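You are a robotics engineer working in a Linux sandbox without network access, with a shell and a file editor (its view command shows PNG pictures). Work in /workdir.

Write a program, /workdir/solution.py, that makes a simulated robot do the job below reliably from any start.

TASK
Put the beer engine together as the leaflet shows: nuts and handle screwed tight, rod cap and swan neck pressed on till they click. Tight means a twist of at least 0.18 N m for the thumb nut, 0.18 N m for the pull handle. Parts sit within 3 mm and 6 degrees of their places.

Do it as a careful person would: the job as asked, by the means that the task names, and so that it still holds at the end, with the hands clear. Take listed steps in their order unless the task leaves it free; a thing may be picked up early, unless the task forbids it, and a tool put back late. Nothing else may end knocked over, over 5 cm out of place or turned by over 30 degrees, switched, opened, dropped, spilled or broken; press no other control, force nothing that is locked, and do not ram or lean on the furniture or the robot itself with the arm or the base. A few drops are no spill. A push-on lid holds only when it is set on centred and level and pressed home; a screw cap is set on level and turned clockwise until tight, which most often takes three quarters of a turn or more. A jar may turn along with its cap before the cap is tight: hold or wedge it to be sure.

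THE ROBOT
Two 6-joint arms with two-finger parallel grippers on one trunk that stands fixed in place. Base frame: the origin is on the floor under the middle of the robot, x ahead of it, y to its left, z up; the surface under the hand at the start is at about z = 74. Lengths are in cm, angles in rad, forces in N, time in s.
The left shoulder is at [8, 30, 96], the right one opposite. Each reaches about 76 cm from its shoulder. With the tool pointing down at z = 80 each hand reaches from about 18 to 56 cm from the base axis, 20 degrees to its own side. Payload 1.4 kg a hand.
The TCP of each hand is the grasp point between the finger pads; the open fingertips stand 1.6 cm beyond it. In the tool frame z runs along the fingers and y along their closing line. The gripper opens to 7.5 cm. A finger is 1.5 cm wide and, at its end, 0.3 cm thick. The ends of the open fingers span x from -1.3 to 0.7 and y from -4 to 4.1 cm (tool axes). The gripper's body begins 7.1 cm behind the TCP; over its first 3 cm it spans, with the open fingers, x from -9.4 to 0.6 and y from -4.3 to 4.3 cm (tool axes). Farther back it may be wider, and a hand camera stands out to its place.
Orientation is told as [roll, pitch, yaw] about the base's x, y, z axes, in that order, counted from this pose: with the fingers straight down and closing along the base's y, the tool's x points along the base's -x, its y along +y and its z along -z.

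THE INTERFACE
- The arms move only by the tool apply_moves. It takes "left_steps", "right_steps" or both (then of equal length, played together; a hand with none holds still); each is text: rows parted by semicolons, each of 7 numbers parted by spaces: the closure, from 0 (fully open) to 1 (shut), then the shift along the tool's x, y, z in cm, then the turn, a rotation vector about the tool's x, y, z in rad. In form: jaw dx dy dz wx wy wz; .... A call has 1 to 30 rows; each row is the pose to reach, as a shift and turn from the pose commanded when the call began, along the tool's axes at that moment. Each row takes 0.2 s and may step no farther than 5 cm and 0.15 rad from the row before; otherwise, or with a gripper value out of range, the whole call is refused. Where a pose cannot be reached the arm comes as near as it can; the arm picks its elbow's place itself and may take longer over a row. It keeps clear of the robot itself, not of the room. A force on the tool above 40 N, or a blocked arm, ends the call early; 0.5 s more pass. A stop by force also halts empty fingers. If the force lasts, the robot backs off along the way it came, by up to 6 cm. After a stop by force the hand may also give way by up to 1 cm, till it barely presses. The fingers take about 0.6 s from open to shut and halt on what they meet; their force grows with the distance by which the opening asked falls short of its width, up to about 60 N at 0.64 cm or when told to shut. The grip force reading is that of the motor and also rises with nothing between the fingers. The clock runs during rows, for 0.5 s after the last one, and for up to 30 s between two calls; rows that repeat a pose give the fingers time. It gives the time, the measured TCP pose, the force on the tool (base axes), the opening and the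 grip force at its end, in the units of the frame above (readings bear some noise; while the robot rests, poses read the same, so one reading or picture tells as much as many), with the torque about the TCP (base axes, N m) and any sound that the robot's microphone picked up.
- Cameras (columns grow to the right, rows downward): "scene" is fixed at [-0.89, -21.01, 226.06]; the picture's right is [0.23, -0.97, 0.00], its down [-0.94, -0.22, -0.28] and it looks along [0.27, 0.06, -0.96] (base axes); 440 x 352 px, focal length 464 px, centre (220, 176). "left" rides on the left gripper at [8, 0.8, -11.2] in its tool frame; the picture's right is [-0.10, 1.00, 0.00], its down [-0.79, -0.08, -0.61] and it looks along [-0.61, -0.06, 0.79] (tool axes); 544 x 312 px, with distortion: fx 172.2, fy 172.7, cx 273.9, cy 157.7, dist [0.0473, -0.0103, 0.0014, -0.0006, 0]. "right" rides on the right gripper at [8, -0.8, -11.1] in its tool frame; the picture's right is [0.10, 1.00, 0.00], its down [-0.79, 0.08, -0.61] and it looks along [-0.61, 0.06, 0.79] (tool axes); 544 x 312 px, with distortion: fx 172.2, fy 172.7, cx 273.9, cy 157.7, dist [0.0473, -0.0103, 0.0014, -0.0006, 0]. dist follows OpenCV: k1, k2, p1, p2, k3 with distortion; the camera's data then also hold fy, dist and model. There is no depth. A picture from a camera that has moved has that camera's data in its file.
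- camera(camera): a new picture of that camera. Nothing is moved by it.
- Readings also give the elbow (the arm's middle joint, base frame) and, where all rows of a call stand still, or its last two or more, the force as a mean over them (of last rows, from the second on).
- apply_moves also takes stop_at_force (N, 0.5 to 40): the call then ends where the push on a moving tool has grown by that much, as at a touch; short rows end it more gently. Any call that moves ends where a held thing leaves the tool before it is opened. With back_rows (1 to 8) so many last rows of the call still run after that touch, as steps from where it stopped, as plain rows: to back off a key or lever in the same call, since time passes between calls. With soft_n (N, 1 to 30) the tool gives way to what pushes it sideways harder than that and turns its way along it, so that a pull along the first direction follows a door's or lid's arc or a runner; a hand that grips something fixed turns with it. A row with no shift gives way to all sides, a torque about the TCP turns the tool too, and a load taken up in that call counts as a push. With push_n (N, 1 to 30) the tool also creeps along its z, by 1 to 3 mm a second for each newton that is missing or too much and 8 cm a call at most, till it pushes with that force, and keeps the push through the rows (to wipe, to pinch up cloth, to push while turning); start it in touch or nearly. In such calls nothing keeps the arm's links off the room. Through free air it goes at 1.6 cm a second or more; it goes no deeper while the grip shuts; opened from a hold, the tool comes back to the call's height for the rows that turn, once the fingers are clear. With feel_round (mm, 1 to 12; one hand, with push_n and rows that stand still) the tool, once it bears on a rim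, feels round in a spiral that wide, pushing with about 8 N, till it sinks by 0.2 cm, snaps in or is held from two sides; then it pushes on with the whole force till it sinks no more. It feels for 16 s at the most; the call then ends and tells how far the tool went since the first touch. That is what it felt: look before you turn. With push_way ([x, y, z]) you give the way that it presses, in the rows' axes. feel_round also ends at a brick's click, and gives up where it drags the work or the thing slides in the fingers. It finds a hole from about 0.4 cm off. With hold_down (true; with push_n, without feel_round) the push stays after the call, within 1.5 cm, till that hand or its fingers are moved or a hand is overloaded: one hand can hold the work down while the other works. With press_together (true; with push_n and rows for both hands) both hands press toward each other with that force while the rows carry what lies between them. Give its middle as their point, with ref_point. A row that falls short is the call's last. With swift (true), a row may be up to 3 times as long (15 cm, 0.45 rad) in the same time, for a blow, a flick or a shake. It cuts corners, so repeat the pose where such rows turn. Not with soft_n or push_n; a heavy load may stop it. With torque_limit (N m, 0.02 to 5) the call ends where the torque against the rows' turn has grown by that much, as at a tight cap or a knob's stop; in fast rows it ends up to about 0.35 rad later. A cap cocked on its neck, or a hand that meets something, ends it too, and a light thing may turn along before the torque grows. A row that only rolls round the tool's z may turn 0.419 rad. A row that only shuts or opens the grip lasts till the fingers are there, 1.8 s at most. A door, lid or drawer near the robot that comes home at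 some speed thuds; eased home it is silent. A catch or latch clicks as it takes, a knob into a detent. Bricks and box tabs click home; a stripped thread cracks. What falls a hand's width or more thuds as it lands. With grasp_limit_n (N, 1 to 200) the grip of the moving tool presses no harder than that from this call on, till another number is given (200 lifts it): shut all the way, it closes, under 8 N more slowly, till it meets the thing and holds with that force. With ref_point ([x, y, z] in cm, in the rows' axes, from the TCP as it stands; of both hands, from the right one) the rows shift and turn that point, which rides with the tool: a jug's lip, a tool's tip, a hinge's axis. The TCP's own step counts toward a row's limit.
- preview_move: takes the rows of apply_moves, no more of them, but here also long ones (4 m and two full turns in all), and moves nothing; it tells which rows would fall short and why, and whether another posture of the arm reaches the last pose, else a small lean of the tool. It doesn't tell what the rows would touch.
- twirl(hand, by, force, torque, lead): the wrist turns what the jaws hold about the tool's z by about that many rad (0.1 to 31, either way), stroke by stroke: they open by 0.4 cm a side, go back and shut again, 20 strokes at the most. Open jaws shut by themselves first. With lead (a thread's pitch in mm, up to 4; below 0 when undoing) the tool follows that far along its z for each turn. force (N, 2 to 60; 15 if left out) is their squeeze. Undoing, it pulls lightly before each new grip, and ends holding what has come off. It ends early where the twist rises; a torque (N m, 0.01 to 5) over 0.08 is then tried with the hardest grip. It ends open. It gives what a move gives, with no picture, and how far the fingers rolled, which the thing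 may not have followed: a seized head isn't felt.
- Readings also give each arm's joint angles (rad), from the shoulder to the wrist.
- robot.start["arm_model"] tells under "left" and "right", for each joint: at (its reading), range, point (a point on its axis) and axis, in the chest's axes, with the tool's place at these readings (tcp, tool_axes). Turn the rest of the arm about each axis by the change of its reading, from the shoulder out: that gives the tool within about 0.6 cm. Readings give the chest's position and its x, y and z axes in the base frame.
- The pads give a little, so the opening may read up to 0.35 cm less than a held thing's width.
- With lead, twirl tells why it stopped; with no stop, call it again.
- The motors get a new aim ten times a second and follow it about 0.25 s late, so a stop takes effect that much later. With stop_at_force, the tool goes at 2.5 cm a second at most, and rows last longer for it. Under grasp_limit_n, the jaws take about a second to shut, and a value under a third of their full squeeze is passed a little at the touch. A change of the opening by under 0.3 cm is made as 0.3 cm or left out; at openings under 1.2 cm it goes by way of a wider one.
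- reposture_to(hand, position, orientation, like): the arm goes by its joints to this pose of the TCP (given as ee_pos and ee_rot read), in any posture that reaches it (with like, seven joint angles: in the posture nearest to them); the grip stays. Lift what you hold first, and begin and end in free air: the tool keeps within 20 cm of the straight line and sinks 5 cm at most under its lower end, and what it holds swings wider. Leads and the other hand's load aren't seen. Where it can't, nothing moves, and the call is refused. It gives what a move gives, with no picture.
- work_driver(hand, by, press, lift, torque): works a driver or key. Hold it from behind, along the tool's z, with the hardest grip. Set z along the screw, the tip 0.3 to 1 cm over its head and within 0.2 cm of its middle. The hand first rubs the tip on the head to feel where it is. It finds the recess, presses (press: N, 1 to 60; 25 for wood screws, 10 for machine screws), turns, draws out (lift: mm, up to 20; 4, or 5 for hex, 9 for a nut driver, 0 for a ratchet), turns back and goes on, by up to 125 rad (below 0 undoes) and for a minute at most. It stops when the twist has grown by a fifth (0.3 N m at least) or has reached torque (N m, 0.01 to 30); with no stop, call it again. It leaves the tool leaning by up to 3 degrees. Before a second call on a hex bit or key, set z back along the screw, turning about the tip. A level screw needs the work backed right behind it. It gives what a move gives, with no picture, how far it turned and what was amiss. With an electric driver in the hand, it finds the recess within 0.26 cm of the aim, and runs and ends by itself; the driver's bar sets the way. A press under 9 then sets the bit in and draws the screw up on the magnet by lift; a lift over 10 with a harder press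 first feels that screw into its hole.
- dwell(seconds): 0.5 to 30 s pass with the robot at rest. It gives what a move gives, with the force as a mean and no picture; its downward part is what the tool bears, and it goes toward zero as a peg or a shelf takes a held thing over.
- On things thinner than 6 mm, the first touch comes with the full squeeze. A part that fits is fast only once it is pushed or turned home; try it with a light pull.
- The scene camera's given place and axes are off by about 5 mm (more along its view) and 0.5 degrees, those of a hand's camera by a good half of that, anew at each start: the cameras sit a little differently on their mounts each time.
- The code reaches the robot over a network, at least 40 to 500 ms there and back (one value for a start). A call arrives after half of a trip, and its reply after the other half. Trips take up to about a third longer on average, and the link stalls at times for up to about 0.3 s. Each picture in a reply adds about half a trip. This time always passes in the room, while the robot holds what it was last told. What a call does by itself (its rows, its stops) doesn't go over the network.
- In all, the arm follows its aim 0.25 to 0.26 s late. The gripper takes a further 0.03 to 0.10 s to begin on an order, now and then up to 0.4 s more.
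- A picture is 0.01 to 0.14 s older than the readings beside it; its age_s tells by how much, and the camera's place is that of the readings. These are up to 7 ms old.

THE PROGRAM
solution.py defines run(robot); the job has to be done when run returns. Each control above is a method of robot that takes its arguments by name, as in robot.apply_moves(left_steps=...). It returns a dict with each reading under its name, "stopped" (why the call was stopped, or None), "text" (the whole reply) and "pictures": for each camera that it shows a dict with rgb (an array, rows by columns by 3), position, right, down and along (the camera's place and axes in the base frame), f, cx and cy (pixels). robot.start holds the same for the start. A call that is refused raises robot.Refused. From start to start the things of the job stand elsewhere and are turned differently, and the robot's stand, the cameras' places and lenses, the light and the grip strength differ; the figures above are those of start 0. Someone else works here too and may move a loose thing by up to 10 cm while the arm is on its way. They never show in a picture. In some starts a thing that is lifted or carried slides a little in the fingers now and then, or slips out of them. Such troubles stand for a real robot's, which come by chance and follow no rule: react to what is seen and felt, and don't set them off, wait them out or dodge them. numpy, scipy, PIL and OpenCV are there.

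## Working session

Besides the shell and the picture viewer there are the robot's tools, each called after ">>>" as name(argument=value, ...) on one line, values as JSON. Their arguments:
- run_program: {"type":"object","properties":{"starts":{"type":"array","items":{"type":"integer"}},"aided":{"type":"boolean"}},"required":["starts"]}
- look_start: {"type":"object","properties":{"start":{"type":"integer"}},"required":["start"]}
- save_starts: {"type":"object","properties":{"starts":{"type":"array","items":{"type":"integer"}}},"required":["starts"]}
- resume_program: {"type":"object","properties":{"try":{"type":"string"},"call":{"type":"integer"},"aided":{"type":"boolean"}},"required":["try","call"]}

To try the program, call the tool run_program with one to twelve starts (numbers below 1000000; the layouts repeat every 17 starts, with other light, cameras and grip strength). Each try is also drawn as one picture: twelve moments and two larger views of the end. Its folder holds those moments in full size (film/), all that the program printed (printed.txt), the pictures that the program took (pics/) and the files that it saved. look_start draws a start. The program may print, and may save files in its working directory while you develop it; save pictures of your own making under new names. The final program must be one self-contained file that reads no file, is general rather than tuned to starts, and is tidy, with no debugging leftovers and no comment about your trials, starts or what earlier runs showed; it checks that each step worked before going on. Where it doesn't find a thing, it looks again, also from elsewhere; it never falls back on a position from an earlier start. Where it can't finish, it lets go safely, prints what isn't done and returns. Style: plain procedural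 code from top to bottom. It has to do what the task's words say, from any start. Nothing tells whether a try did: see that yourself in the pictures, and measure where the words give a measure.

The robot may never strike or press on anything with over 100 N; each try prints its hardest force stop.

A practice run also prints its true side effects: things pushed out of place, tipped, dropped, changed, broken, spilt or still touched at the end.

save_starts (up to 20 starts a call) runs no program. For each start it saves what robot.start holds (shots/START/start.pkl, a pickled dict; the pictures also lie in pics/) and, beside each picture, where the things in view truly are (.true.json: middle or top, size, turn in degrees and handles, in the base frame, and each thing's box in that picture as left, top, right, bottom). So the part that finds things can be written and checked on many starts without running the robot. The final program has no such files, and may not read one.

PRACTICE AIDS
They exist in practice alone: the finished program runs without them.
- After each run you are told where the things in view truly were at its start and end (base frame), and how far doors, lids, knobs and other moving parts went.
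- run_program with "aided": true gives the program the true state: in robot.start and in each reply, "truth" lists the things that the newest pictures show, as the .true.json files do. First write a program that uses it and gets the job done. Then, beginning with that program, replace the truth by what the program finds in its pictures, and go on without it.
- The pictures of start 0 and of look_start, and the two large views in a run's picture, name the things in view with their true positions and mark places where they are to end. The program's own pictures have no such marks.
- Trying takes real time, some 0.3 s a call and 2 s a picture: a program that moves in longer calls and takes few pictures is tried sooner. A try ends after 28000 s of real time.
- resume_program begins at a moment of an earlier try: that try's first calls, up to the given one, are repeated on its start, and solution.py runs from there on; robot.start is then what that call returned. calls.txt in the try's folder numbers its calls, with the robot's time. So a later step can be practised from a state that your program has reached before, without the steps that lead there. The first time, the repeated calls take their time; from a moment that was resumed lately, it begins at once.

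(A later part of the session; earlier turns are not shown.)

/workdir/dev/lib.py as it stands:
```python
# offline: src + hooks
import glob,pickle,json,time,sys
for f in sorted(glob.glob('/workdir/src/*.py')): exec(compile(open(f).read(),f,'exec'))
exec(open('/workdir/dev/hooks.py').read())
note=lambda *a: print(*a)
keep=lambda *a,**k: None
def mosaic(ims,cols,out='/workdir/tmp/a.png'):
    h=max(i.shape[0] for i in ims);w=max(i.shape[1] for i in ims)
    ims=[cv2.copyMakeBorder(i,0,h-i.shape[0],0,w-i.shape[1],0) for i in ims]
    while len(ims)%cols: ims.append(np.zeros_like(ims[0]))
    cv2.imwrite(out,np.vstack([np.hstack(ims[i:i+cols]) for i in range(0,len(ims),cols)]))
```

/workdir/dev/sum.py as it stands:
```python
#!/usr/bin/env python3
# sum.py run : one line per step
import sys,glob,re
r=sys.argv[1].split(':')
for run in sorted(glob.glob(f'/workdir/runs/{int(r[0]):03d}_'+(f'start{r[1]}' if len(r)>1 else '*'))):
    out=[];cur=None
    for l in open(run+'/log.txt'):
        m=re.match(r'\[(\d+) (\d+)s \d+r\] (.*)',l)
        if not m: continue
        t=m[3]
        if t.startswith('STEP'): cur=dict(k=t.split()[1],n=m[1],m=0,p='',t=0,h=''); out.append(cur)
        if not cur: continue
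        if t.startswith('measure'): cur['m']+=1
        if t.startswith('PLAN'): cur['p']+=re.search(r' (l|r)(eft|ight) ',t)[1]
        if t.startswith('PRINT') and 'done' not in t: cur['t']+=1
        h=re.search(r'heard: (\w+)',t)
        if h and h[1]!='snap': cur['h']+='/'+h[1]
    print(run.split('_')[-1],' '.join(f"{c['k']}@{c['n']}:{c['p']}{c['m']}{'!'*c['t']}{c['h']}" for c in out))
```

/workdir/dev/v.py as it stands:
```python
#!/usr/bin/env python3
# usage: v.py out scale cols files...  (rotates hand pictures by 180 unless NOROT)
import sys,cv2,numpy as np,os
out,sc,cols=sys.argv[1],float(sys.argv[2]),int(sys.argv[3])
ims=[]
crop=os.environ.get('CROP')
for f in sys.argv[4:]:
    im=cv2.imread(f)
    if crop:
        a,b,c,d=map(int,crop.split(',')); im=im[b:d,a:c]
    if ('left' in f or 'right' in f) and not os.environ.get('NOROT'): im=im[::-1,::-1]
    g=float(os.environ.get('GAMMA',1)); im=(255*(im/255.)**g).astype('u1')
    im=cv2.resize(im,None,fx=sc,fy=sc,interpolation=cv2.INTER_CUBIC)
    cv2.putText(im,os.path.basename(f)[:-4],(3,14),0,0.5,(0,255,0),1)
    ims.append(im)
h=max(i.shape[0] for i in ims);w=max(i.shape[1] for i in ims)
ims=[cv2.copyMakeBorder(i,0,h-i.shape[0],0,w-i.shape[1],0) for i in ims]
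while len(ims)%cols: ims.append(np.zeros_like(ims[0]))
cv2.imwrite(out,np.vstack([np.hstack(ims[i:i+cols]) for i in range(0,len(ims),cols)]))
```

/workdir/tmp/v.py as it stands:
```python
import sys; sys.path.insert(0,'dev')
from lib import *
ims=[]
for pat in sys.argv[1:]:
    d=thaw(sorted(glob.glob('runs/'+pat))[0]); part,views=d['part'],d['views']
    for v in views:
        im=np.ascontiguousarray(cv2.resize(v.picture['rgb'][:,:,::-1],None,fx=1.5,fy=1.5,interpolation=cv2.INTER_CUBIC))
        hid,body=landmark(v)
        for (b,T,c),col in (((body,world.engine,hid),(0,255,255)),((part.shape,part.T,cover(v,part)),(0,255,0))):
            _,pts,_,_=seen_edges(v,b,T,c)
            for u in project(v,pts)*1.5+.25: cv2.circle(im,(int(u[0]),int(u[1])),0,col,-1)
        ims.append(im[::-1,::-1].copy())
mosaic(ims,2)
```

>>> run_program(starts=[85,87,88,90,92,93,94,96,97,99,100,101], aided=true)

```text
start 85: the program ran to its end; ended at 1720 s after 1046 calls; force stops 0; side effects: none; picture: runs/057_start85/film.png
truly, at the start (base frame, cm): inlet poppet middle [52.8, 7.1, 75.3], turned 36.0 degrees; sealing ring middle [60.5, -37.6, 77.0], turned -125.0 degrees; pump cylinder middle [66.9, 21.0, 77.7], turned -22.0 degrees; piston middle [32.1, 18.8, 80.0], turned -102.0 degrees; cylinder head middle [29.5, -37.7, 75.3], turned -100.0 degrees; gland bush middle [55.7, 41.4, 75.1], turned 25.0 degrees; rocker arm middle [29.8, -51.0, 76.6], turned -107.0 degrees; pivot pin middle [55.0, -43.5, 76.8], turned -125.0 degrees; drip catcher middle [31.3, -2.8, 75.0], turned 122.0 degrees; pump clip middle [38.4, -53.3, 78.2], turned 77.0 degrees; thumb nut middle [40.7, 1.4, 74.8], turned -141.0 degrees; thumb nut middle [45.9, -5.9, 74.8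], turned 58.0 degrees; rod cap middle [25.0, -20.3, 74.9], turned -51.0 degrees; swan neck middle [52.5, 17.8, 82.6], turned -96.0 degrees; pull handle middle [54.2, -50.3, 85.5], turned -125.0 degrees; parts block middle [48.8, 21.3, 75.0], turned -96.0 degrees
truly, at the end (base frame, cm): sealing ring middle [57.0, -12.5, 76.4], turned 140.0 degrees; pump cylinder middle [57.1, -12.5, 80.4], turned 0.0 degrees; piston middle [57.1, -12.6, 83.8], turned -112.0 degrees; cylinder head middle [57.0, -11.0, 85.0], turned -91.0 degrees; gland bush middle [57.1, -12.6, 85.5], turned -8.0 degrees; rocker arm middle [57.1, -17.2, 90.2], turned -91.0 degrees; pivot pin middle [56.3, -21.0, 88.8], turned -90.0 degrees; drip catcher middle [57.0, -1.3, 77.2], turned 91.0 degrees; pump clip middle [56.3, -21.0, 94.2], turned -92.0 degrees; thumb nut middle [52.7, -12.5, 86.2], turned 160.0 degrees; thumb nut middle [61.3, -12.5, 86.2], turned 84.0 degrees; rod cap middle [57.1, -12.5, 89.6], turned -140.0 degrees; swan neck middle [57.0, -4.8, 93.0], turned -90.0 degrees; pull handle middle [57.0, -21.0, 100.7], turned -86.0 degrees; parts block middle [48.7, 21.3, 75.0], turned -96.0 degrees; peg board middle [56.9, -43.0, 75.7], turned -125.0 degrees
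1044 done

start 87: the program ran to its end; ended at 1988 s after 1023 calls; force stops 0; side effects: none; picture: runs/057_start87/film.png
truly, at the start (base frame, cm): inlet poppet middle [35.3, 35.7, 75.3], turned -104.0 degrees; sealing ring middle [46.5, -4.2, 77.0], turned -91.0 degrees; pump cylinder middle [57.1, 50.0, 77.7], turned 124.0 degrees; piston middle [28.1, 18.6, 80.0], turned -89.0 degrees; cylinder head middle [28.9, 8.2, 75.3], turned -66.0 degrees; gland bush middle [24.4, 63.4, 75.1], turned 73.0 degrees; rocker arm middle [59.0, -29.2, 76.6], turned 9.0 degrees; pivot pin middle [45.1, -12.1, 76.8], turned -91.0 degrees; drip catcher middle [24.1, 28.5, 75.0], turned -86.0 degrees; pump clip middle [39.8, -29.3, 78.2], turned -47.0 degrees; thumb nut middle [57.7, 1.7, 74.8], turned -66.0 degrees; thumb nut middle [39.7, 22.7, 74.8], turned 19.0 degrees; rod cap middle [30.6, 28.7, 74.9], turned -167.0 degrees; swan neck middle [45.5, 46.6, 82.6], turned -88.0 degrees; pull handle middle [48.2, -18.2, 85.5], turned -91.0 degrees; peg board middle [46.4, -10.7, 75.7], turned -91.0 degrees
truly, at the end (base frame, cm): sealing ring middle [52.0, 17.5, 76.4], turned -105.0 degrees; cylinder head middle [52.1, 18.9, 85.0], turned -90.0 degrees; rocker arm middle [52.0, 12.8, 90.2], turned -91.0 degrees; drip catcher middle [52.0, 28.6, 77.2], turned 90.0 degrees; pump clip middle [51.2, 9.1, 94.2], turned -93.0 degrees; thumb nut middle [47.7, 17.5, 86.2], turned -136.0 degrees; thumb nut middle [56.3, 17.5, 86.2], turned 128.0 degrees; rod cap middle [52.0, 17.5, 89.6], turned -106.0 degrees; swan neck middle [52.0, 25.2, 93.0], turned -88.0 degrees; pull handle middle [52.0, 9.1, 100.7], turned -51.0 degrees; parts block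 middle [41.4, 49.7, 75.0], turned -88.0 degrees
1021 done

start 88: the program ran to its end; ended at 2304 s after 1363 calls; force stops 0; side effects: none; picture: runs/057_start88/film.png
truly, at the start (base frame, cm): inlet poppet middle [66.4, 46.5, 75.3], turned 8.0 degrees; sealing ring middle [52.7, -18.8, 77.0], turned -66.0 degrees; pump cylinder middle [34.0, 31.7, 77.7], turned 52.0 degrees; piston middle [45.1, 13.5, 80.0], turned 145.0 degrees; cylinder head middle [37.6, -9.8, 75.3], turned 20.0 degrees; gland bush middle [43.7, 21.8, 75.1], turned 47.0 degrees; rocker arm middle [30.9, -25.8, 76.6], turned -76.0 degrees; pivot pin middle [54.8, -26.6, 76.8], turned -66.0 degrees; drip catcher middle [35.7, 48.8, 75.0], turned 172.0 degrees; pump clip middle [39.8, -35.5, 78.2], turned -48.0 degrees; thumb nut middle [46.7, 6.0, 74.8], turned 71.0 degrees; thumb nut middle [51.5, -1.8, 74.8], turned 35.0 degrees; rod cap middle [31.2, 10.2, 74.9], turned 39.0 degrees; swan neck middle [57.2, 35.9, 82.6], turned -90.0 degrees; pull handle middle [60.2, -30.9, 85.5], turned -66.0 degrees; peg board middle [55.3, -24.8, 75.7], turned -66.0 degrees
truly, at the end (base frame, cm): sealing ring middle [62.0, 7.5, 76.4], turned -90.0 degrees; pump cylinder middle [62.1, 7.4, 80.4], turned 112.0 degrees; piston middle [62.1, 7.5, 83.8], turned 102.0 degrees; cylinder head middle [62.0, 8.9, 85.0], turned -90.0 degrees; gland bush middle [62.1, 7.5, 85.5], turned -161.0 degrees; rocker arm middle [62.1, 2.7, 90.2], turned -91.0 degrees; pivot pin middle [61.3, -1.1, 88.8], turned -90.0 degrees; drip catcher middle [61.9, 18.7, 77.2], turned 90.0 degrees; pump clip middle [61.3, -1.1, 94.2], turned -91.0 degrees; thumb nut middle [57.7, 7.5, 86.2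], turned 69.0 degrees; thumb nut middle [66.3, 7.5, 86.2], turned 103.0 degrees; rod cap middle [62.1, 7.5, 89.6], turned 82.0 degrees; swan neck middle [62.1, 15.2, 93.0], turned -91.0 degrees; pull handle middle [62.0, -1.1, 100.7], turned -30.0 degrees; parts block middle [53.2, 39.0, 75.0], turned -90.0 degrees; peg board middle [55.4, -24.8, 75.7], turned -66.0 degrees
598 gland bush: the left arm stopped in row 4 (left hand): the held thing 
661 gland bush: the gland bush is not where it was
710 gland bush: the hand shut to 0.0 cm on the gland bush
1361 done

start 90: the program ran to its end; ended at 1792 s after 1008 calls; force stops 0; side effects: none; picture: runs/057_start90/film.png
truly, at the start (base frame, cm): inlet poppet middle [34.6, 32.0, 75.3], turned -150.0 degrees; sealing ring middle [53.2, -22.8, 77.0], turned -83.0 degrees; pump cylinder middle [45.4, 48.0, 77.7], turned 94.0 degrees; piston middle [45.9, 37.2, 80.0], turned 25.0 degrees; cylinder head middle [33.9, -25.6, 75.3], turned -54.0 degrees; gland bush middle [52.0, 0.1, 75.1], turned -137.0 degrees; rocker arm middle [35.0, -41.5, 76.6], turned 103.0 degrees; pivot pin middle [53.1, -30.9, 76.8], turned -83.0 degrees; drip catcher middle [41.9, 9.8, 75.0], turned -145.0 degrees; pump clip middle [63.4, -49.1, 78.2], turned 178.0 degrees; thumb nut middle [50.3, 18.5, 74.8], turned 160.0 degrees; thumb nut middle [48.7, -5.1, 74.8], turned -178.0 degrees; rod cap middle [34.9, -2.0, 74.9], turned 148.0 degrees; swan neck middle [64.9, 29.4, 82.6], turned -108.0 degrees; pull handle middle [57.0, -36.4, 85.5], turned -83.0 degrees; peg board middle [54.1, -29.3, 75.7], turned -83.0 degrees
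truly, at the end (base frame, cm): sealing ring middle [62.0, -2.5, 76.4], turned -90.0 degrees; pump cylinder middle [62.1, -2.6, 80.4], turned 88.0 degrees; piston middle [62.1, -2.5, 83.8], turned -114.0 degrees; cylinder head middle [62.0, -1.1, 85.0], turned -90.0 degrees; gland bush middle [62.1, -2.5, 85.5], turned -135.0 degrees; rocker arm middle [62.1, -7.2, 90.2], turned -91.0 degrees; pivot pin middle [61.3, -10.9, 88.8], turned -90.0 degrees; drip catcher middle [61.9, 8.6, 77.2], turned 90.0 degrees; pump clip middle [61.3, -10.9, 94.2], turned -91.0 degrees; thumb nut middle [57.7, -2.5, 86.2], turned 156.0 degrees; thumb nut middle [66.3, -2.5, 86.2], turned 162.0 degrees; rod cap middle [62.1, -2.5, 89.6], turned 104.0 degrees; swan neck middle [61.9, 5.2, 93.0], turned -87.0 degrees; pull handle middle [62.0, -10.9, 100.7], turned -37.0 degrees; peg board middle [54.2, -29.3, 75.7], turned -82.0 degrees
1006 done

start 92: the program ran to its end; ended at 1654 s after 1031 calls; force stops 0; side effects: none; picture: runs/057_start92/film.png
truly, at the start (base frame, cm): inlet poppet middle [37.8, 40.2, 75.3], turned -104.0 degrees; sealing ring middle [48.2, -24.5, 77.0], turned -95.0 degrees; pump cylinder middle [35.3, 23.3, 77.7], turned 136.0 degrees; piston middle [45.3, 15.7, 80.0], turned -88.0 degrees; cylinder head middle [32.5, -9.8, 75.3], turned 156.0 degrees; gland bush middle [44.4, 48.8, 75.1], turned 139.0 degrees; rocker arm middle [65.4, -22.9, 76.6], turned -81.0 degrees; pivot pin middle [46.3, -32.3, 76.8], turned -95.0 degrees; drip catcher middle [29.1, 9.4, 75.0], turned -64.0 degrees; pump clip middle [34.9, -53.5, 78.2], turned 164.0 degrees; thumb nut middle [46.4, 3.2, 74.8], turned -93.0 degrees; thumb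 nut middle [28.3, -24.7, 74.8], turned -75.0 degrees; rod cap middle [42.2, -1.5, 74.9], turned -59.0 degrees; swan neck middle [55.0, 29.9, 82.6], turned -92.0 degrees; pull handle middle [49.0, -38.6, 85.5], turned -95.0 degrees; parts block middle [51.1, 33.1, 75.0], turned -92.0 degrees
truly, at the end (base frame, cm): sealing ring middle [57.0, -2.5, 76.4], turned -77.0 degrees; pump cylinder middle [57.0, -2.5, 80.4], turned 20.0 degrees; piston middle [57.0, -2.5, 83.8], turned -105.0 degrees; cylinder head middle [56.9, -1.0, 85.0], turned -89.0 degrees; gland bush middle [57.0, -2.5, 85.5], turned 71.0 degrees; rocker arm middle [57.0, -7.2, 90.2], turned -91.0 degrees; pivot pin middle [56.3, -10.9, 88.8], turned -90.0 degrees; drip catcher middle [57.0, 8.7, 77.2], turned -90.0 degrees; pump clip middle [56.2, -10.9, 94.2], turned -91.0 degrees; thumb nut middle [61.3, -2.5, 86.2], turned -106.0 degrees; thumb nut middle [52.7, -2.5, 86.2], turned -103.0 degrees; rod cap middle [57.1, -2.5, 89.6], turned -64.0 degrees; swan neck middle [56.9, 5.2, 93.0], turned -91.0 degrees; pull handle middle [57.0, -10.9, 100.7], turned -62.0 degrees; peg board middle [47.7, -31.0, 75.7], turned -94.0 degrees; parts block middle [51.1, 33.2, 75.0], turned -92.0 degrees
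826 swan neck: the swan neck points past the drip catcher
1029 done

start 93: the program ran to its end; ended at 2096 s after 1154 calls; force stops 0; side effects: none; picture: runs/057_start93/film.png
truly, at the start (base frame, cm): inlet poppet middle [41.2, 31.5, 75.3], turned -63.0 degrees; sealing ring middle [69.8, -13.8, 77.0], turned -104.0 degrees; pump cylinder middle [39.3, 54.7, 77.7], turned -103.0 degrees; piston middle [37.8, 38.0, 80.0], turned -56.0 degrees; cylinder head middle [35.7, -5.7, 75.3], turned 20.0 degrees; gland bush middle [49.1, 27.3, 75.1], turned -81.0 degrees; rocker arm middle [49.6, -39.3, 76.6], turned 94.0 degrees; pivot pin middle [66.7, -21.3, 76.8], turned -104.0 degrees; drip catcher middle [45.6, 16.7, 75.0], turned -52.0 degrees; pump clip middle [49.6, -22.6, 78.2], turned -96.0 degrees; thumb nut middle [32.0, 7.4, 74.8], turned 165.0 degrees; thumb nut middle [34.5, 16.6, 74.8], turned 49.0 degrees; rod cap middle [30.8, 30.9, 74.9], turned -82.0 degrees; swan neck middle [67.0, 41.1, 82.6], turned -91.0 degrees; pull handle middle [68.3, -27.9, 85.5], turned -104.0 degrees; peg board middle [68.2, -20.1, 75.7], turned -104.0 degrees
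truly, at the end (base frame, cm): sealing ring middle [62.0, 7.5, 76.4], turned -157.0 degrees; pump cylinder middle [62.0, 7.4, 80.4], turned -125.0 degrees; piston middle [62.1, 7.5, 83.8], turned -158.0 degrees; cylinder head middle [62.1, 9.0, 85.0], turned -90.0 degrees; gland bush middle [62.1, 7.5, 85.6], turned -97.0 degrees; rocker arm middle [62.1, 2.7, 90.2], turned -91.0 degrees; pivot pin middle [61.3, -1.1, 88.8], turned -90.0 degrees; drip catcher middle [62.0, 18.7, 77.2], turned -90.0 degrees; pump clip middle [61.3, -1.1, 94.2], turned -91.0 degrees; thumb nut middle [57.7, 7.5, 86.2], turned -140.0 degrees; thumb nut middle [66.3, 7.5, 86.2], turned 41.0 degrees; rod cap middle [62.1, 7.5, 89.6], turned -161.0 degrees; swan neck middle [62.0, 15.2, 93.0], turned -89.0 degrees; pull handle middle [62.0, -1.1, 100.7], turned -56.0 degrees
316 thumb nut: the thumb nut is not where it was
724 rocker arm: the right arm stopped in row 6 (right hand): the held thin
1152 done

start 94: the program ran to its end; ended at 2381 s after 1340 calls; force stops 0; side effects: none; picture: runs/057_start94/film.png
truly, at the start (base frame, cm): inlet poppet middle [41.8, 34.7, 75.3], turned 56.0 degrees; sealing ring middle [54.5, -23.8, 77.0], turned -109.0 degrees; pump cylinder middle [45.7, 47.1, 77.7], turned -100.0 degrees; piston middle [35.9, 24.6, 80.0], turned -174.0 degrees; cylinder head middle [34.4, -21.4, 75.3], turned 64.0 degrees; gland bush middle [52.2, 8.4, 75.1], turned -81.0 degrees; rocker arm middle [32.6, -36.9, 76.6], turned 105.0 degrees; pivot pin middle [50.8, -31.0, 76.8], turned -109.0 degrees; drip catcher middle [44.6, 11.4, 75.0], turned 104.0 degrees; pump clip middle [61.0, -53.8, 78.2], turned -145.0 degrees; thumb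 nut middle [75.2, -20.8, 74.8], turned -41.0 degrees; thumb nut middle [47.8, -10.6, 74.8], turned -122.0 degrees; rod cap middle [39.2, 1.9, 74.9], turned -37.0 degrees; swan neck middle [63.2, 30.1, 82.6], turned -85.0 degrees; pull handle middle [51.9, -37.7, 85.5], turned -109.0 degrees; parts block middle [59.0, 32.8, 75.0], turned -85.0 degrees
truly, at the end (base frame, cm): sealing ring middle [62.1, -2.5, 76.4], turned 179.0 degrees; pump cylinder middle [62.0, -2.5, 80.4], turned 172.0 degrees; piston middle [62.1, -2.5, 83.8], turned 97.0 degrees; cylinder head middle [62.1, -1.0, 85.0], turned -91.0 degrees; gland bush middle [62.1, -2.5, 85.5], turned -90.0 degrees; rocker arm middle [62.1, -7.3, 90.2], turned -91.0 degrees; pivot pin middle [61.3, -11.1, 88.8], turned -89.0 degrees; drip catcher middle [62.0, 8.7, 77.2], turned 90.0 degrees; pump clip middle [61.3, -11.1, 94.2], turned -91.0 degrees; thumb nut middle [57.7, -2.5, 86.2], turned -11.0 degrees; thumb nut middle [66.3, -2.5, 86.2], turned -74.0 degrees; rod cap middle [62.2, -2.5, 89.6], turned -51.0 degrees; swan neck middle [62.0, 5.2, 93.0], turned -87.0 degrees; pull handle middle [62.0, -11.0, 100.7], turned -104.0 degrees; peg board middle [52.5, -30.0, 75.7], turned -109.0 degrees
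983 swan neck: the swan neck points past the drip catcher
1043 swan neck: the swan neck points past the drip catcher
1100 swan neck: the swan neck points past the drip catcher
1307 pull handle: the right arm stopped in row 19 (right hand): the held th
1338 done

start 96: the program ran to its end; ended at 1924 s after 1047 calls; force stops 0; side effects: none; picture: runs/057_start96/film.png
truly, at the start (base frame, cm): inlet poppet middle [47.4, 39.9, 75.2], turned 163.0 degrees; sealing ring middle [49.6, -36.9, 77.0], turned -89.0 degrees; pump cylinder middle [35.6, 37.9, 77.7], turned -57.0 degrees; piston middle [45.1, 7.2, 80.0], turned 28.0 degrees; cylinder head middle [34.4, -29.7, 75.3], turned -85.0 degrees; gland bush middle [25.3, 3.8, 75.1], turned 131.0 degrees; rocker arm middle [30.2, -44.6, 76.6], turned -140.0 degrees; pivot pin middle [48.5, -44.9, 76.8], turned -89.0 degrees; drip catcher middle [34.1, -2.0, 75.0], turned -122.0 degrees; pump clip middle [75.8, -43.3, 78.2], turned -34.0 degrees; thumb nut middle [36.1, 15.5, 74.8], turned 95.0 degrees; thumb nut middle [27.2, -11.1, 74.8], turned -122.0 degrees; rod cap middle [36.4, 7.9, 74.9], turned -144.0 degrees; swan neck middle [53.0, 22.7, 82.6], turned -95.0 degrees; pull handle middle [51.8, -50.9, 85.5], turned -89.0 degrees; parts block middle [49.3, 26.1, 75.0], turned -95.0 degrees
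truly, at the end (base frame, cm): sealing ring middle [57.0, -12.5, 76.4], turned -57.0 degrees; pump cylinder middle [57.0, -12.5, 80.4], turned -38.0 degrees; piston middle [57.1, -12.5, 83.8], turned 38.0 degrees; cylinder head middle [57.1, -11.1, 85.0], turned -90.0 degrees; gland bush middle [57.1, -12.5, 85.5], turned 45.0 degrees; rocker arm middle [57.1, -17.2, 90.2], turned -91.0 degrees; pivot pin middle [56.3, -20.9, 88.8], turned -90.0 degrees; drip catcher middle [57.1, -1.3, 77.2], turned -90.0 degrees; pump clip middle [56.3, -20.9, 94.2], turned -91.0 degrees; thumb nut middle [52.7, -12.5, 86.2], turned 25.0 degrees; thumb nut middle [61.3, -12.5, 86.2], turned 157.0 degrees; rod cap middle [57.1, -12.5, 89.6], turned -164.0 degrees; swan neck middle [57.1, -4.8, 93.0], turned -90.0 degrees; pull handle middle [57.0, -20.9, 100.7], turned -45.0 degrees; peg board middle [49.7, -43.4, 75.7], turned -89.0 degrees; parts block middle [49.2, 26.2, 75.0], turned -95.0 degrees
830 swan neck: the swan neck points past the drip catcher
1045 done

start 97: the program ran to its end; ended at 2579 s after 1397 calls; force stops 0; side effects: none; picture: runs/057_start97/film.png
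truly, at the start (base frame, cm): inlet poppet middle [27.7, 35.8, 75.3], turned -110.0 degrees; sealing ring middle [47.4, -25.2, 77.0], turned -92.0 degrees; pump cylinder middle [62.8, 24.8, 77.7], turned -123.0 degrees; piston middle [42.2, 20.7, 80.0], turned 71.0 degrees; cylinder head middle [31.6, -28.8, 75.3], turned -38.0 degrees; gland bush middle [32.9, 39.7, 75.1], turned -125.0 degrees; rocker arm middle [45.9, -49.7, 76.6], turned -178.0 degrees; pivot pin middle [45.9, -33.2, 76.8], turned -92.0 degrees; drip catcher middle [26.9, 15.9, 75.0], turned -70.0 degrees; pump clip middle [48.8, -13.9, 78.2], turned -142.0 degrees; thumb nut middle [45.7, 9.8, 74.8], turned 81.0 degrees; thumb nut middle [58.2, -20.2, 74.8], turned 101.0 degrees; rod cap middle [34.7, 32.3, 74.9], turned -96.0 degrees; swan neck middle [52.5, 33.0, 82.6], turned -90.0 degrees; pull handle middle [48.9, -39.3, 85.5], turned -92.0 degrees; peg board middle [47.2, -31.7, 75.7], turned -92.0 degrees
truly, at the end (base frame, cm): sealing ring middle [57.0, -2.6, 76.4], turned -113.0 degrees; pump cylinder middle [57.0, -2.5, 80.4], turned -170.0 degrees; piston middle [57.0, -2.5, 83.8], turned 10.0 degrees; cylinder head middle [57.1, -1.0, 85.0], turned -90.0 degrees; gland bush middle [57.0, -2.5, 85.6], turned 104.0 degrees; rocker arm middle [57.1, -7.3, 90.2], turned -91.0 degrees; pivot pin middle [56.3, -11.0, 88.8], turned -91.0 degrees; drip catcher middle [57.1, 8.6, 77.2], turned 90.0 degrees; pump clip middle [56.3, -11.0, 94.2], turned -91.0 degrees; thumb nut middle [52.7, -2.5, 86.2], turned -127.0 degrees; thumb nut middle [61.3, -2.5, 86.2], turned 155.0 degrees; rod cap middle [57.1, -2.5, 89.6], turned -64.0 degrees; swan neck middle [56.9, 5.2, 93.0], turned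 -88.0 degrees; pull handle middle [57.0, -11.0, 100.7], turned -70.0 degrees; peg board middle [47.2, -31.8, 75.7], turned -92.0 degrees; parts block middle [48.5, 36.0, 75.0], turned -90.0 degrees
399 thumb nut: the left arm stopped in row 3 (left hand): the held thing l
578 thumb nut: the thumb nut is not on its thread
814 gland bush: the left arm stopped in row 15 (left hand): the held thing
1395 done

start 99: the program ran to its end; ended at 3472 s after 1844 calls; force stops 3, the hardest at 44 N; side effects: none; picture: runs/057_start99/film.png
truly, at the start (base frame, cm): inlet poppet middle [39.7, 56.8, 75.3], turned -155.0 degrees; sealing ring middle [55.0, -15.0, 77.0], turned -90.0 degrees; pump cylinder middle [41.0, 24.8, 77.7], turned -67.0 degrees; piston middle [50.3, 8.4, 80.0], turned -162.0 degrees; cylinder head middle [37.0, -16.3, 75.3], turned -76.0 degrees; gland bush middle [38.2, 44.9, 75.1], turned 177.0 degrees; rocker arm middle [37.8, -32.7, 76.6], turned 179.0 degrees; pivot pin middle [53.8, -23.0, 76.8], turned -90.0 degrees; drip catcher middle [35.9, 35.5, 75.0], turned -127.0 degrees; pump clip middle [75.4, -33.7, 78.2], turned -42.0 degrees; thumb nut middle [35.0, 15.2, 74.8], turned -8.0 degrees; thumb nut middle [42.6, 14.9, 74.8], turned 56.0 degrees; rod cap middle [33.7, 7.3, 74.9], turned -64.0 degrees; swan neck middle [69.8, 43.5, 82.6], turned -78.0 degrees; pull handle middle [57.0, -29.0, 85.5], turned -90.0 degrees
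truly, at the end (base frame, cm): sealing ring middle [62.0, 7.5, 76.4], turned -90.0 degrees; pump cylinder middle [62.1, 7.5, 80.4], turned -18.0 degrees; piston middle [62.1, 7.4, 83.8], turned -152.0 degrees; cylinder head middle [62.1, 9.0, 85.0], turned -90.0 degrees; gland bush middle [62.1, 7.4, 85.5], turned 45.0 degrees; rocker arm middle [62.1, 2.6, 90.2], turned -91.0 degrees; pivot pin middle [50.5, -1.9, 74.7], turned -48.0 degrees; drip catcher middle [62.0, 18.7, 77.2], turned 90.0 degrees; pump clip middle [61.3, -1.1, 94.2], turned -91.0 degrees; thumb nut middle [57.7, 7.5, 86.2], turned -60.0 degrees; thumb nut middle [66.3, 7.5, 86.2], turned 46.0 degrees; rod cap middle [62.1, 7.4, 89.6], turned 23.0 degrees; swan neck middle [62.0, 15.2, 93.0], turned -89.0 degrees; pull handle middle [62.0, -1.2, 100.7], turned -62.0 degrees
51 survey: the engine is not in sight
971 pivot pin: the pivot pin does not find its way in
1005 pivot pin: the right arm stopped in row 2 (right hand): the force on t
1156 pivot pin: the pivot pin does not find its way in
1292 pivot pin: the pivot pin does not go home
1295 pivot pin: the pivot pin sits badly in the hand
1496 swan neck: the swan neck is not on its seat
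1511 swan neck: the swan neck is not on its seat
1536 pump clip: the hand shut to 0.34 cm on the pump clip
1756 pull handle: the pull handle has turned in the hand
1842 done

start 100: the program ran to its end; ended at 2437 s after 1303 calls; force stops 0; side effects: none; picture: runs/057_start100/film.png
truly, at the start (base frame, cm): inlet poppet middle [35.0, 6.4, 75.3], turned 11.0 degrees; sealing ring middle [58.1, -39.7, 77.0], turned -89.0 degrees; pump cylinder middle [39.7, 35.0, 77.7], turned -160.0 degrees; piston middle [51.4, -13.8, 80.0], turned 10.0 degrees; cylinder head middle [36.4, -26.2, 75.3], turned -7.0 degrees; gland bush middle [65.6, 18.2, 75.1], turned -39.0 degrees; rocker arm middle [41.5, -41.6, 76.6], turned 50.0 degrees; pivot pin middle [57.1, -47.7, 76.8], turned -89.0 degrees; drip catcher middle [45.5, 2.8, 75.0], turned -173.0 degrees; pump clip middle [43.1, -61.9, 78.2], turned -67.0 degrees; thumb nut middle [31.6, -7.7, 74.8], turned 116.0 degrees; thumb nut middle [52.4, -6.8, 74.8], turned 3.0 degrees; rod cap middle [43.7, -14.4, 74.9], turned 158.0 degrees; swan neck middle [57.8, 17.7, 82.6], turned -86.0 degrees; pull handle middle [60.4, -53.7, 85.5], turned -89.0 degrees; parts block middle [53.6, 20.5, 75.0], turned -86.0 degrees
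truly, at the end (base frame, cm): sealing ring middle [62.0, -12.6, 76.4], turned -65.0 degrees; pump cylinder middle [62.0, -12.6, 80.4], turned 100.0 degrees; piston middle [62.0, -12.6, 83.8], turned 50.0 degrees; cylinder head middle [61.9, -11.0, 85.0], turned -90.0 degrees; gland bush middle [62.0, -12.5, 85.5], turned -135.0 degrees; rocker arm middle [62.0, -17.2, 90.2], turned -91.0 degrees; pivot pin middle [61.3, -21.0, 88.8], turned -90.0 degrees; drip catcher middle [62.0, -1.3, 77.2], turned 91.0 degrees; pump clip middle [61.3, -21.0, 94.2], turned -91.0 degrees; thumb nut middle [57.7, -12.5, 86.2], turned 40.0 degrees; thumb nut middle [66.3, -12.5, 86.2], turned 21.0 degrees; rod cap middle [62.1, -12.6, 89.6], turned -101.0 degrees; swan neck middle [61.8, -4.8, 93.0], turned -88.0 degrees; pull handle middle [62.0, -21.0, 100.7], turned -40.0 degrees
171 pump cylinder: the pump cylinder is not where it was
971 pivot pin: the pivot pin does not find its way in
1301 done

start 101: the program ran to its end; ended at 1813 s after 1026 calls; force stops 0; side effects: none; picture: runs/057_start101/film.png
truly, at the start (base frame, cm): inlet poppet middle [54.3, 43.8, 75.3], turned 41.0 degrees; sealing ring middle [60.3, -38.0, 77.0], turned -98.0 degrees; pump cylinder middle [37.7, 20.8, 77.7], turned 8.0 degrees; piston middle [49.4, -8.2, 80.0], turned -15.0 degrees; cylinder head middle [38.3, -24.5, 75.3], turned 70.0 degrees; gland bush middle [32.9, 11.7, 75.1], turned -1.0 degrees; rocker arm middle [32.9, -53.8, 76.6], turned 99.0 degrees; pivot pin middle [58.0, -45.7, 76.8], turned -98.0 degrees; drip catcher middle [37.8, -5.2, 75.0], turned 114.0 degrees; pump clip middle [41.7, -54.5, 78.2], turned 73.0 degrees; thumb nut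 middle [52.9, -27.4, 74.8], turned 152.0 degrees; thumb nut middle [33.1, -42.6, 74.8], turned -104.0 degrees; rod cap middle [48.3, -17.6, 74.9], turned -97.0 degrees; swan neck middle [55.3, 15.8, 82.6], turned -96.0 degrees; pull handle middle [60.2, -52.1, 85.5], turned -98.0 degrees; parts block middle [51.7, 19.3, 75.0], turned -96.0 degrees
truly, at the end (base frame, cm): sealing ring middle [62.0, -12.6, 76.4], turned -171.0 degrees; pump cylinder middle [62.0, -12.5, 80.4], turned -50.0 degrees; piston middle [62.1, -12.5, 83.8], turned -6.0 degrees; cylinder head middle [62.0, -11.0, 85.0], turned -90.0 degrees; gland bush middle [62.1, -12.5, 85.5], turned -44.0 degrees; rocker arm middle [62.1, -17.2, 90.2], turned -91.0 degrees; pivot pin middle [61.3, -20.9, 88.8], turned -90.0 degrees; drip catcher middle [62.0, -1.4, 77.2], turned 90.0 degrees; pump clip middle [61.3, -20.9, 94.2], turned -92.0 degrees; thumb nut middle [66.3, -12.5, 86.2], turned -175.0 degrees; thumb nut middle [57.7, -12.5, 86.2], turned 20.0 degrees; rod cap middle [62.1, -12.5, 89.6], turned -90.0 degrees; swan neck middle [62.0, -4.8, 93.0], turned -90.0 degrees; pull handle middle [62.0, -20.9, 100.7], turned -53.0 degrees; parts block middle [51.6, 19.3, 75.0], turned -97.0 degrees
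1024 done
```

```bash
cd /workdir; python3 dev/sum.py 57 | cut -c1-200 | head -30; python3 dev/lg.py 57:99 0 110 all | grep "engine seen\|LARGE\|calibrated\|PRINT" | cut -c1-150 | awk '{print}' | uniq -c | grep -v "engine seen" | head; python3 dev/lg.py 57:99 880 1500 | grep -v " m \[" | cut -c1-160 | head -70
```

```text
start100 0@84:r3 1@132:l4 2@169:lr5! 3@259:r5 4@307:r7 5@358:r5 6@445:r5 7@601:lr8 8@673:rr12 9@758:r5 10@797:r52! 11@1041:l4 12@1077:l7 13@1134:r9 14@1189:r6
start101 0@72:r4 1@110:l5 2@148:r5 3@189:r6 4@237:rr7 5@306:r6 6@396:r4 7@556:r10 8@617:rr6 9@679:r4 10@710:r6 11@756:l4 12@792:l7 13@847:rr12 14@933:r7
start85 0@93:r3 1@123:l4 2@162:l6 3@203:r6 4@253:rr8 5@326:r5 6@414:r5 7@581:l12 8@652:r6 9@698:r5 10@734:r5 11@775:l5 12@813:l7 13@870:r16 14@955:r7
start87 0@78:l4 1@138:l4 2@172:l7 3@221:l6 4@277:l7 5@327:l5 6@400:l5 7@577:l10 8@638:rl5 9@697:l4 10@732:r6 11@778:l7 12@825:l6 13@876:rr7 14@942:l6
start88 0@64:l3 1@95:l4 2@132:l4 3@170:l6 4@229:r7 5@284:l4 6@363:l5 7@585:lllll36!!! 8@914:rr11 9@1000:l5 10@1037:r6 11@1082:l6 12@1125:l7 13@1180:r8 14@1232:r10
start90 0@79:l4 1@114:l4 2@149:l4 3@187:l6 4@239:r8 5@293:r4 6@381:l6 7@550:r12 8@617:rr6 9@677:r5 10@712:r8 11@766:l4 12@801:l7 13@857:rr8 14@928:r5
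start92 0@71:l3 1@103:l4 2@139:r6 3@182:r8 4@243:l9 5@301:r5 6@390:r5 7@537:l14 8@612:r4 9@650:r6 10@690:r6 11@736:l5 12@774:lr13!/pop 13@888:r9 14@942:r7
start93 0@71:rl3 1@122:l4 2@157:l6 3@199:l6 4@250:r10 5@312:ll7! 6@449:l5 7@634:l9 8@694:rrrr6!/thud 9@824:l6 10@864:r5 11@909:l5 12@948:l7 13@1005:r10 14@1064:r8
start94 0@71:r3 1@104:l4 2@140:l5 3@178:r8 4@242:rr7 5@310:r5 6@395:rr4 7@651:r10 8@713:rr6 9@772:r5 10@810:r6 11@858:l12 12@929:llll26!!!/pop/pop/pop 13@1159:rr9 14@1236:r6!
start96 0@80:r3 1@114:ll4 2@167:l5 3@206:r5 4@253:r7 5@304:r4 6@389:r5 7@559:r9 8@613:rr5 9@670:r4 10@703:r6 11@748:l4 12@783:lr11!/pop 13@889:rr8 14@956:r7
start97 0@80:l4 1@126:l5 2@165:l6 3@208:r6 4@257:r7 5@308:r5 6@389:lrr35!!/thud 7@799:lll10!/thud 8@937:r11 9@998:l5 10@1038:r20 11@1142:l5 12@1183:l6 13@1234:r8 14@1284:r6
start99 0@143:l3 1@175:l4 2@209:l4 3@244:l6 4@292:rl7 5@361:l5 6@445:l4 7@649:l11 8@709:rl5 9@768:l5 10@803:rrrl111!!!!!/thud 11@1401:l5 12@1439:l6!! 13@1526:rrrl8! 14@1667:r25!
      1 33 LARGE engine .19 [64.21 6.54 74.] -90
      1 51 PRINT survey: the engine is not in sight
      1 83 LARGE engine .25 [62.06 6.69 74.] -90
      1 101 LARGE parts block .46 [65.33 45.73 74.] -78
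      1 101 LARGE peg board .40 [54.86 -21.75 74.] -90
      1 101 LARGE leaflet .55 [77.41 38.45 74.] -89
      1 101 LARGE tin .36 [92.02 -42.34 74.] 46
== 057_start99
971 PRINT pivot pin: the pivot pin does not find its way in
974 load .19 [27] e-t [.06 -.29 .01] tt 87 z [87.0, 89.4]
977 load .13 [29] e-t [.25 -1.03 .13] tt 87 z [87.3, 89.7]
979 INHAND pivot pin [-.05 .01 .01] [-.1 -. -.1]
1004 SEATED pivot pin -.98 [10.95 3.37 16.12] z[-3. -57.2] yaw-3.3
1005  . r 2 at [10.97 -3.62 15.93] F [-2 -6 -1] w 1.46  the force on the tool passed its limit at 44 N 
1005 PRINT pivot pin: the right arm  the force on the tool passed its limit at 44 N 
1008 load .06 [20] e-t [3.39 -1.88 .23] tt 81 z [87.5, 90.8]
1022 PLAN pivot pin right score .36 final True width 1.64 tilt 85 az 70 G [-1.11 . 6.1]
1036 load .30 [72] e-t [-.46 .16 .13] tt 85 z [75.6, 78.5]
1040 load .43 [72] e-t [-.34 -.2 .11] tt 86 z [84.7, 87.2]
1042 INHAND pivot pin [.07 .03 .14] [-.2 -.7 .1]
1156 PRINT pivot pin: the pivot pin does not find its way in
1159 load .46 [71] e-t [-.01 .59 -.31] tt 91 z [85.0, 87.5]
1173 PLAN pivot pin right score .52 final True width 1.64 tilt 90 az 90 G [-1.15 . 5.7]
1186 load .33 [80] e-t [-.15 -1.34 .12] tt 85 z [75.6, 78.5]
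1189 load .30 [80] e-t [.07 -.38 -.05] tt 87 z [85.0, 87.5]
1191 INHAND pivot pin [-.19 . .11] [. -.3 .2]
1275  . r 4 at [8.71 -3.47 13.17] F [2 0 -2] w 1.43  the force on the tool passed its limit at 40 N 
1290  . r 4 at [8.55 -3.55 13.68] F [1 1 -2] w 1.43  the force on the tool passed its limit at 40 N 
1292 PRINT pivot pin: the pivot pin does not go home
1295 load .18 [64] e-t [2.11 -2.57 .15] tt 88 z [86.8, 88.7]
1295 PRINT pivot pin: the pivot pin sits badly in the hand
1297 load .18 [64] e-t [2.07 -2.89 .09] tt 88 z [86.8, 88.7]
1311 PLAN pivot pin left score .30 final True width 1.64 tilt 64 az -44 G [.82 . 6.62]
1325 load .18 [27] e-t [-.22 -.29 .28] tt 84 z [74.9, 77.8]
1328 load .11 [27] e-t [.63 .16 .32] tt 88 z [86.9, 89.5]
1330 INHAND pivot pin [.12 -.01 .06] [. .5 -.]
1396 SEATED pivot pin -3.35 [2.6 5.74 22.2] z[11.8 -54.8] yaw-159.8
1398  . l 1 at [8.09 .96 17.94] F [0 0 1] w 2.31 left hand out of reach, approached as far as the arm can: row 1 (row 1: the arm can't take that pose from 
1399  . l 4 at [5.82 -1.44 18.02] F [5 -2 0] w 2.31 heard: thud
1401 CHECK pivot pin [8.57 2.28 14.73] z[3.4 -57.] yaw3.4 sc [.3 .] e-t [10.74 .75 14.27] tt 85 z [73.6, 75.7]
1401 STEP 11 drip catcher (435, 284)
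1401 PLAN drip catcher left score .55 final True width 5.6 tilt 46 az -80 G [-1.36 -. 2.25]
1413 load .49 [103] e-t [-.21 .22 .03] tt 1 z [76.2, 78.3]
1416 load .35 [101] e-t [-.14 .44 -.1] tt 9 z [78.0, 81.0]
1418 INHAND drip catcher [-.09 -.02 -.04] [.5 -.4 -.5]
1434 SEATED drip catcher .12 [-11.36 .14 2.68] z[2.4 -10.6] yaw-178.8
1439 CHECK drip catcher [-11.23 -.02 2.07] z[.4 .9] yaw0.4 sc [.39 .44] e-t [-.12 .12 -.15] tt 0 z [76.2, 78.2]
1439 STEP 12 swan neck (435, 291)
1439 PLAN swan neck left score .47 final True width .82 tilt 60 az -0 G [-. -1.05 8.99]
1451 load .42 [171] e-t [. .34 -.16] tt 3 z [77.4, 94.4]
1455 load .40 [161] e-t [.18 .46 .02] tt 2 z [87.2, 103.9]
1457 INHAND swan neck [.15 .01 -.08] [-.6 -.2 -.8]
1477 SEATED swan neck -.0 [-4.51 .15 10.76] z[-.2 .] yaw-1.2
1482  . l 2 at [-4.36 -.76 19.44] F [4 -2 24] w .88 heard: snap
1494 SPOUT .6 [-4.55 -.01 10.68] z[.2 -.3] yaw0.6 2 3 e-t [-.18 .11 -.1] tt 0 z [84.8, 101.3]
1496 CHECK swan neck [-4.55 -.01 10.68] z[.2 -.3] yaw0.6 sc [.] e-t [-.18 .11 -.1] tt 0 z [84.8, 101.3]
1496 PRINT swan neck: the swan neck is not on its seat
```

```bash
cd /workdir && python3 dev/lg.py 57:99 803 870 | cut -c1-150 | head -16; echo ...; python3 dev/lg.py 57:99 1040 1075 | cut -c1-150 | head -9; echo ...;  python3 dev/lg.py 57:99 1328 1402 | cut -c1-150 | awk 'NR%2==0' | head -14;  python3 tmp/v.py '057_start99/ck/082*_v_measure*' '057_start99/ck/1401_v_check*'
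```

```text
== 057_start99
803 CHECK rod cap [. .08 14.69] z[-. -.1] yaw-.0 sc [.41 .25] e-t [-.06 .11 -.06] tt 0 z [88.7, 90.5]
803 STEP 10 pivot pin (374, 205)
803 PLAN pivot pin right score .39 final True width 1.64 tilt 82 az 50 G [.82 . 6.62]
815 load .13 [29] e-t [-.11 -.47 .17] tt 90 z [78.1, 79.7]
818 load .18 [29] e-t [.11 -.37 .01] tt 90 z [87.5, 89.5]
820 INHAND pivot pin [.16 .04 -.19] [-.3 .4 -.2]
820 m [8.19 -3.8 14.38] z[.3 -57.3] yaw0.3 sc [.49 .17 .33 .35] e-t [-.14 -.04 -.11] tt 90 z [87.5, 89.5] 
823 m [8.75 -2.51 14.75] z[-3.7 -57.2] yaw-3.6 sc [.5 .28 .32 .31] e-t [-.25 -.28 -.03] tt 89 z [87.8, 89.9] 
826 m [8.64 -2.37 14.75] z[-.7 -57.3] yaw-.6 sc [.51 .23 .32 .32] e-t [-.22 -.33 -.04] tt 89 z [87.8, 89.9] 
832 m [8.62 -2.15 14.67] z[-1. -57.3] yaw-.9 sc [.5 .2 .32 .33] e-t [-.09 -.59 -.03] tt 89 z [87.6, 89.8] 
835 m [8.36 -2.42 14.84] z[.5 -57.3] yaw0.5 sc [.5 .02 .33 .29] e-t [-.17 -.52 -.05] tt 89 z [87.8, 90.0] 
841 m [7.92 -2.15 14.6] z[2.1 -57.3] yaw2.3 sc [.5 .08 .32 .39] e-t [-.09 -.46 -.06] tt 88 z [87.6, 89.8] 
844 m [8.5 -2.45 14.5] z[.3 -57.3] yaw0.3 sc [.51 .08 .33 .31] e-t [-.19 -.45 .] tt 89 z [87.5, 89.6] 
850 m [8.15 -2.17 14.34] z[1.6 -57.3] yaw1.7 sc [.5 .12 .32 .34] e-t [-.12 -.46 -.01] tt 88 z [87.3, 89.6] 
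853 m [8.89 -2.23 14.72] z[-.4 -57.3] yaw-.3 sc [.5 .14 .32 .3] e-t [-.17 -.4 -.06] tt 88 z [87.7, 89.9] 
...
== 057_start99
1040 load .43 [72] e-t [-.34 -.2 .11] tt 86 z [84.7, 87.2]
1042 INHAND pivot pin [.07 .03 .14] [-.2 -.7 .1]
1042 m [8.83 -3.87 11.7] z[.8 -57.2] yaw-178.8 sc [.38 .48 .34 .42] e-t [-.02 -.11 -.06] tt 87 z [84.7, 87.2] 
1045 m [8.69 -2.85 11.95] z[-. -57.2] yaw-179.7 sc [.36 .4 .34 .35] e-t [.01 -.02 -.12] tt 87 z [84.9, 87.4] 
1048 m [8.35 -2.5 13.32] z[.8 -57.3] yaw-179.2 sc [.36 .42 .34 .17] e-t [-.06 .08 -.17] tt 89 z [86.3, 88.6] 
1051 m [8.39 -2.4 13.28] z[.8 -57.3] yaw-179.1 sc [.37 .42 .34 .17] e-t [-.06 .24 -.1] tt 89 z [86.3, 88.6] 
1057 m [8. -2.07 13.27] z[1.2 -57.3] yaw-178.7 sc [.35 .4 .34 .21] e-t [-.03 .31 -.12] tt 89 z [86.3, 88.6] 
1060 m [8.57 -2.27 13.51] z[.1 -57.3] yaw-179.9 sc [.36 .39 .35 .21] e-t [-.02 .29 -.18] tt 90 z [86.6, 88.8] 
...
1328 load .11 [27] e-t [.63 .16 .32] tt 88 z [86.9, 89.5]
1330 m [8.13 -3.79 14.21] z[.7 -57.3] yaw-179.1 sc [.45 .14 .35 .] e-t [.35 .09 -.] tt 88 z [86.9, 89.5] 
1336 m [8.46 -2.42 14.69] z[.2 -57.3] yaw-179.8 sc [.45 .17 .34 .] e-t [.32 -. -.01] tt 87 z [87.4, 90.0] 
1348 m [8.75 -1.65 14.44] z[-.8 -57.3] yaw178.6 sc [.44 .19 .34 .] e-t [.39 .07 -.01] tt 87 z [87.2, 89.8] 
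1359 m [8.84 -1.64 14.42] z[-.3 -57.3] yaw179.1 sc [.44 .19 .35 .] e-t [.41 -.05 -.03] tt 87 z [87.2, 89.8] 
1365 m [8.5 -2.35 15.01] z[-. -57.3] yaw179.9 sc [.45 .27 .35 .] e-t [.39 .17 .12] tt 85 z [87.5, 90.3] 
1376 m [8.81 -1.56 14.54] z[-1. -57.3] yaw178.4 sc [.44 .24 .35 .] e-t [.49 .13 -.01] tt 85 z [87.1, 90.0] 
1388 m [8.76 -1.53 14.59] z[-.4 -57.3] yaw179.4 sc [.45 .2 .35 .] e-t [.52 .14 .1] tt 85 z [87.1, 90.0] 
1396 m [2.6 5.74 22.2] z[11.8 -54.8] yaw-159.8 sc [.36 .08 .34 .2] e-t [2.78 1.79 1.26] tt 54 z [91.8, 96.8] 
1398  . l 1 at [8.09 .96 17.94] F [0 0 1] w 2.31 left hand out of reach, approached as far as the arm can: row 1 (row 1: the arm can't take that pose 
1401 CHECK pivot pin [8.57 2.28 14.73] z[3.4 -57.] yaw3.4 sc [.3 .] e-t [10.74 .75 14.27] tt 85 z [73.6, 75.7]
1401 PLAN drip catcher left score .55 final True width 5.6 tilt 46 az -80 G [-1.36 -. 2.25]
```

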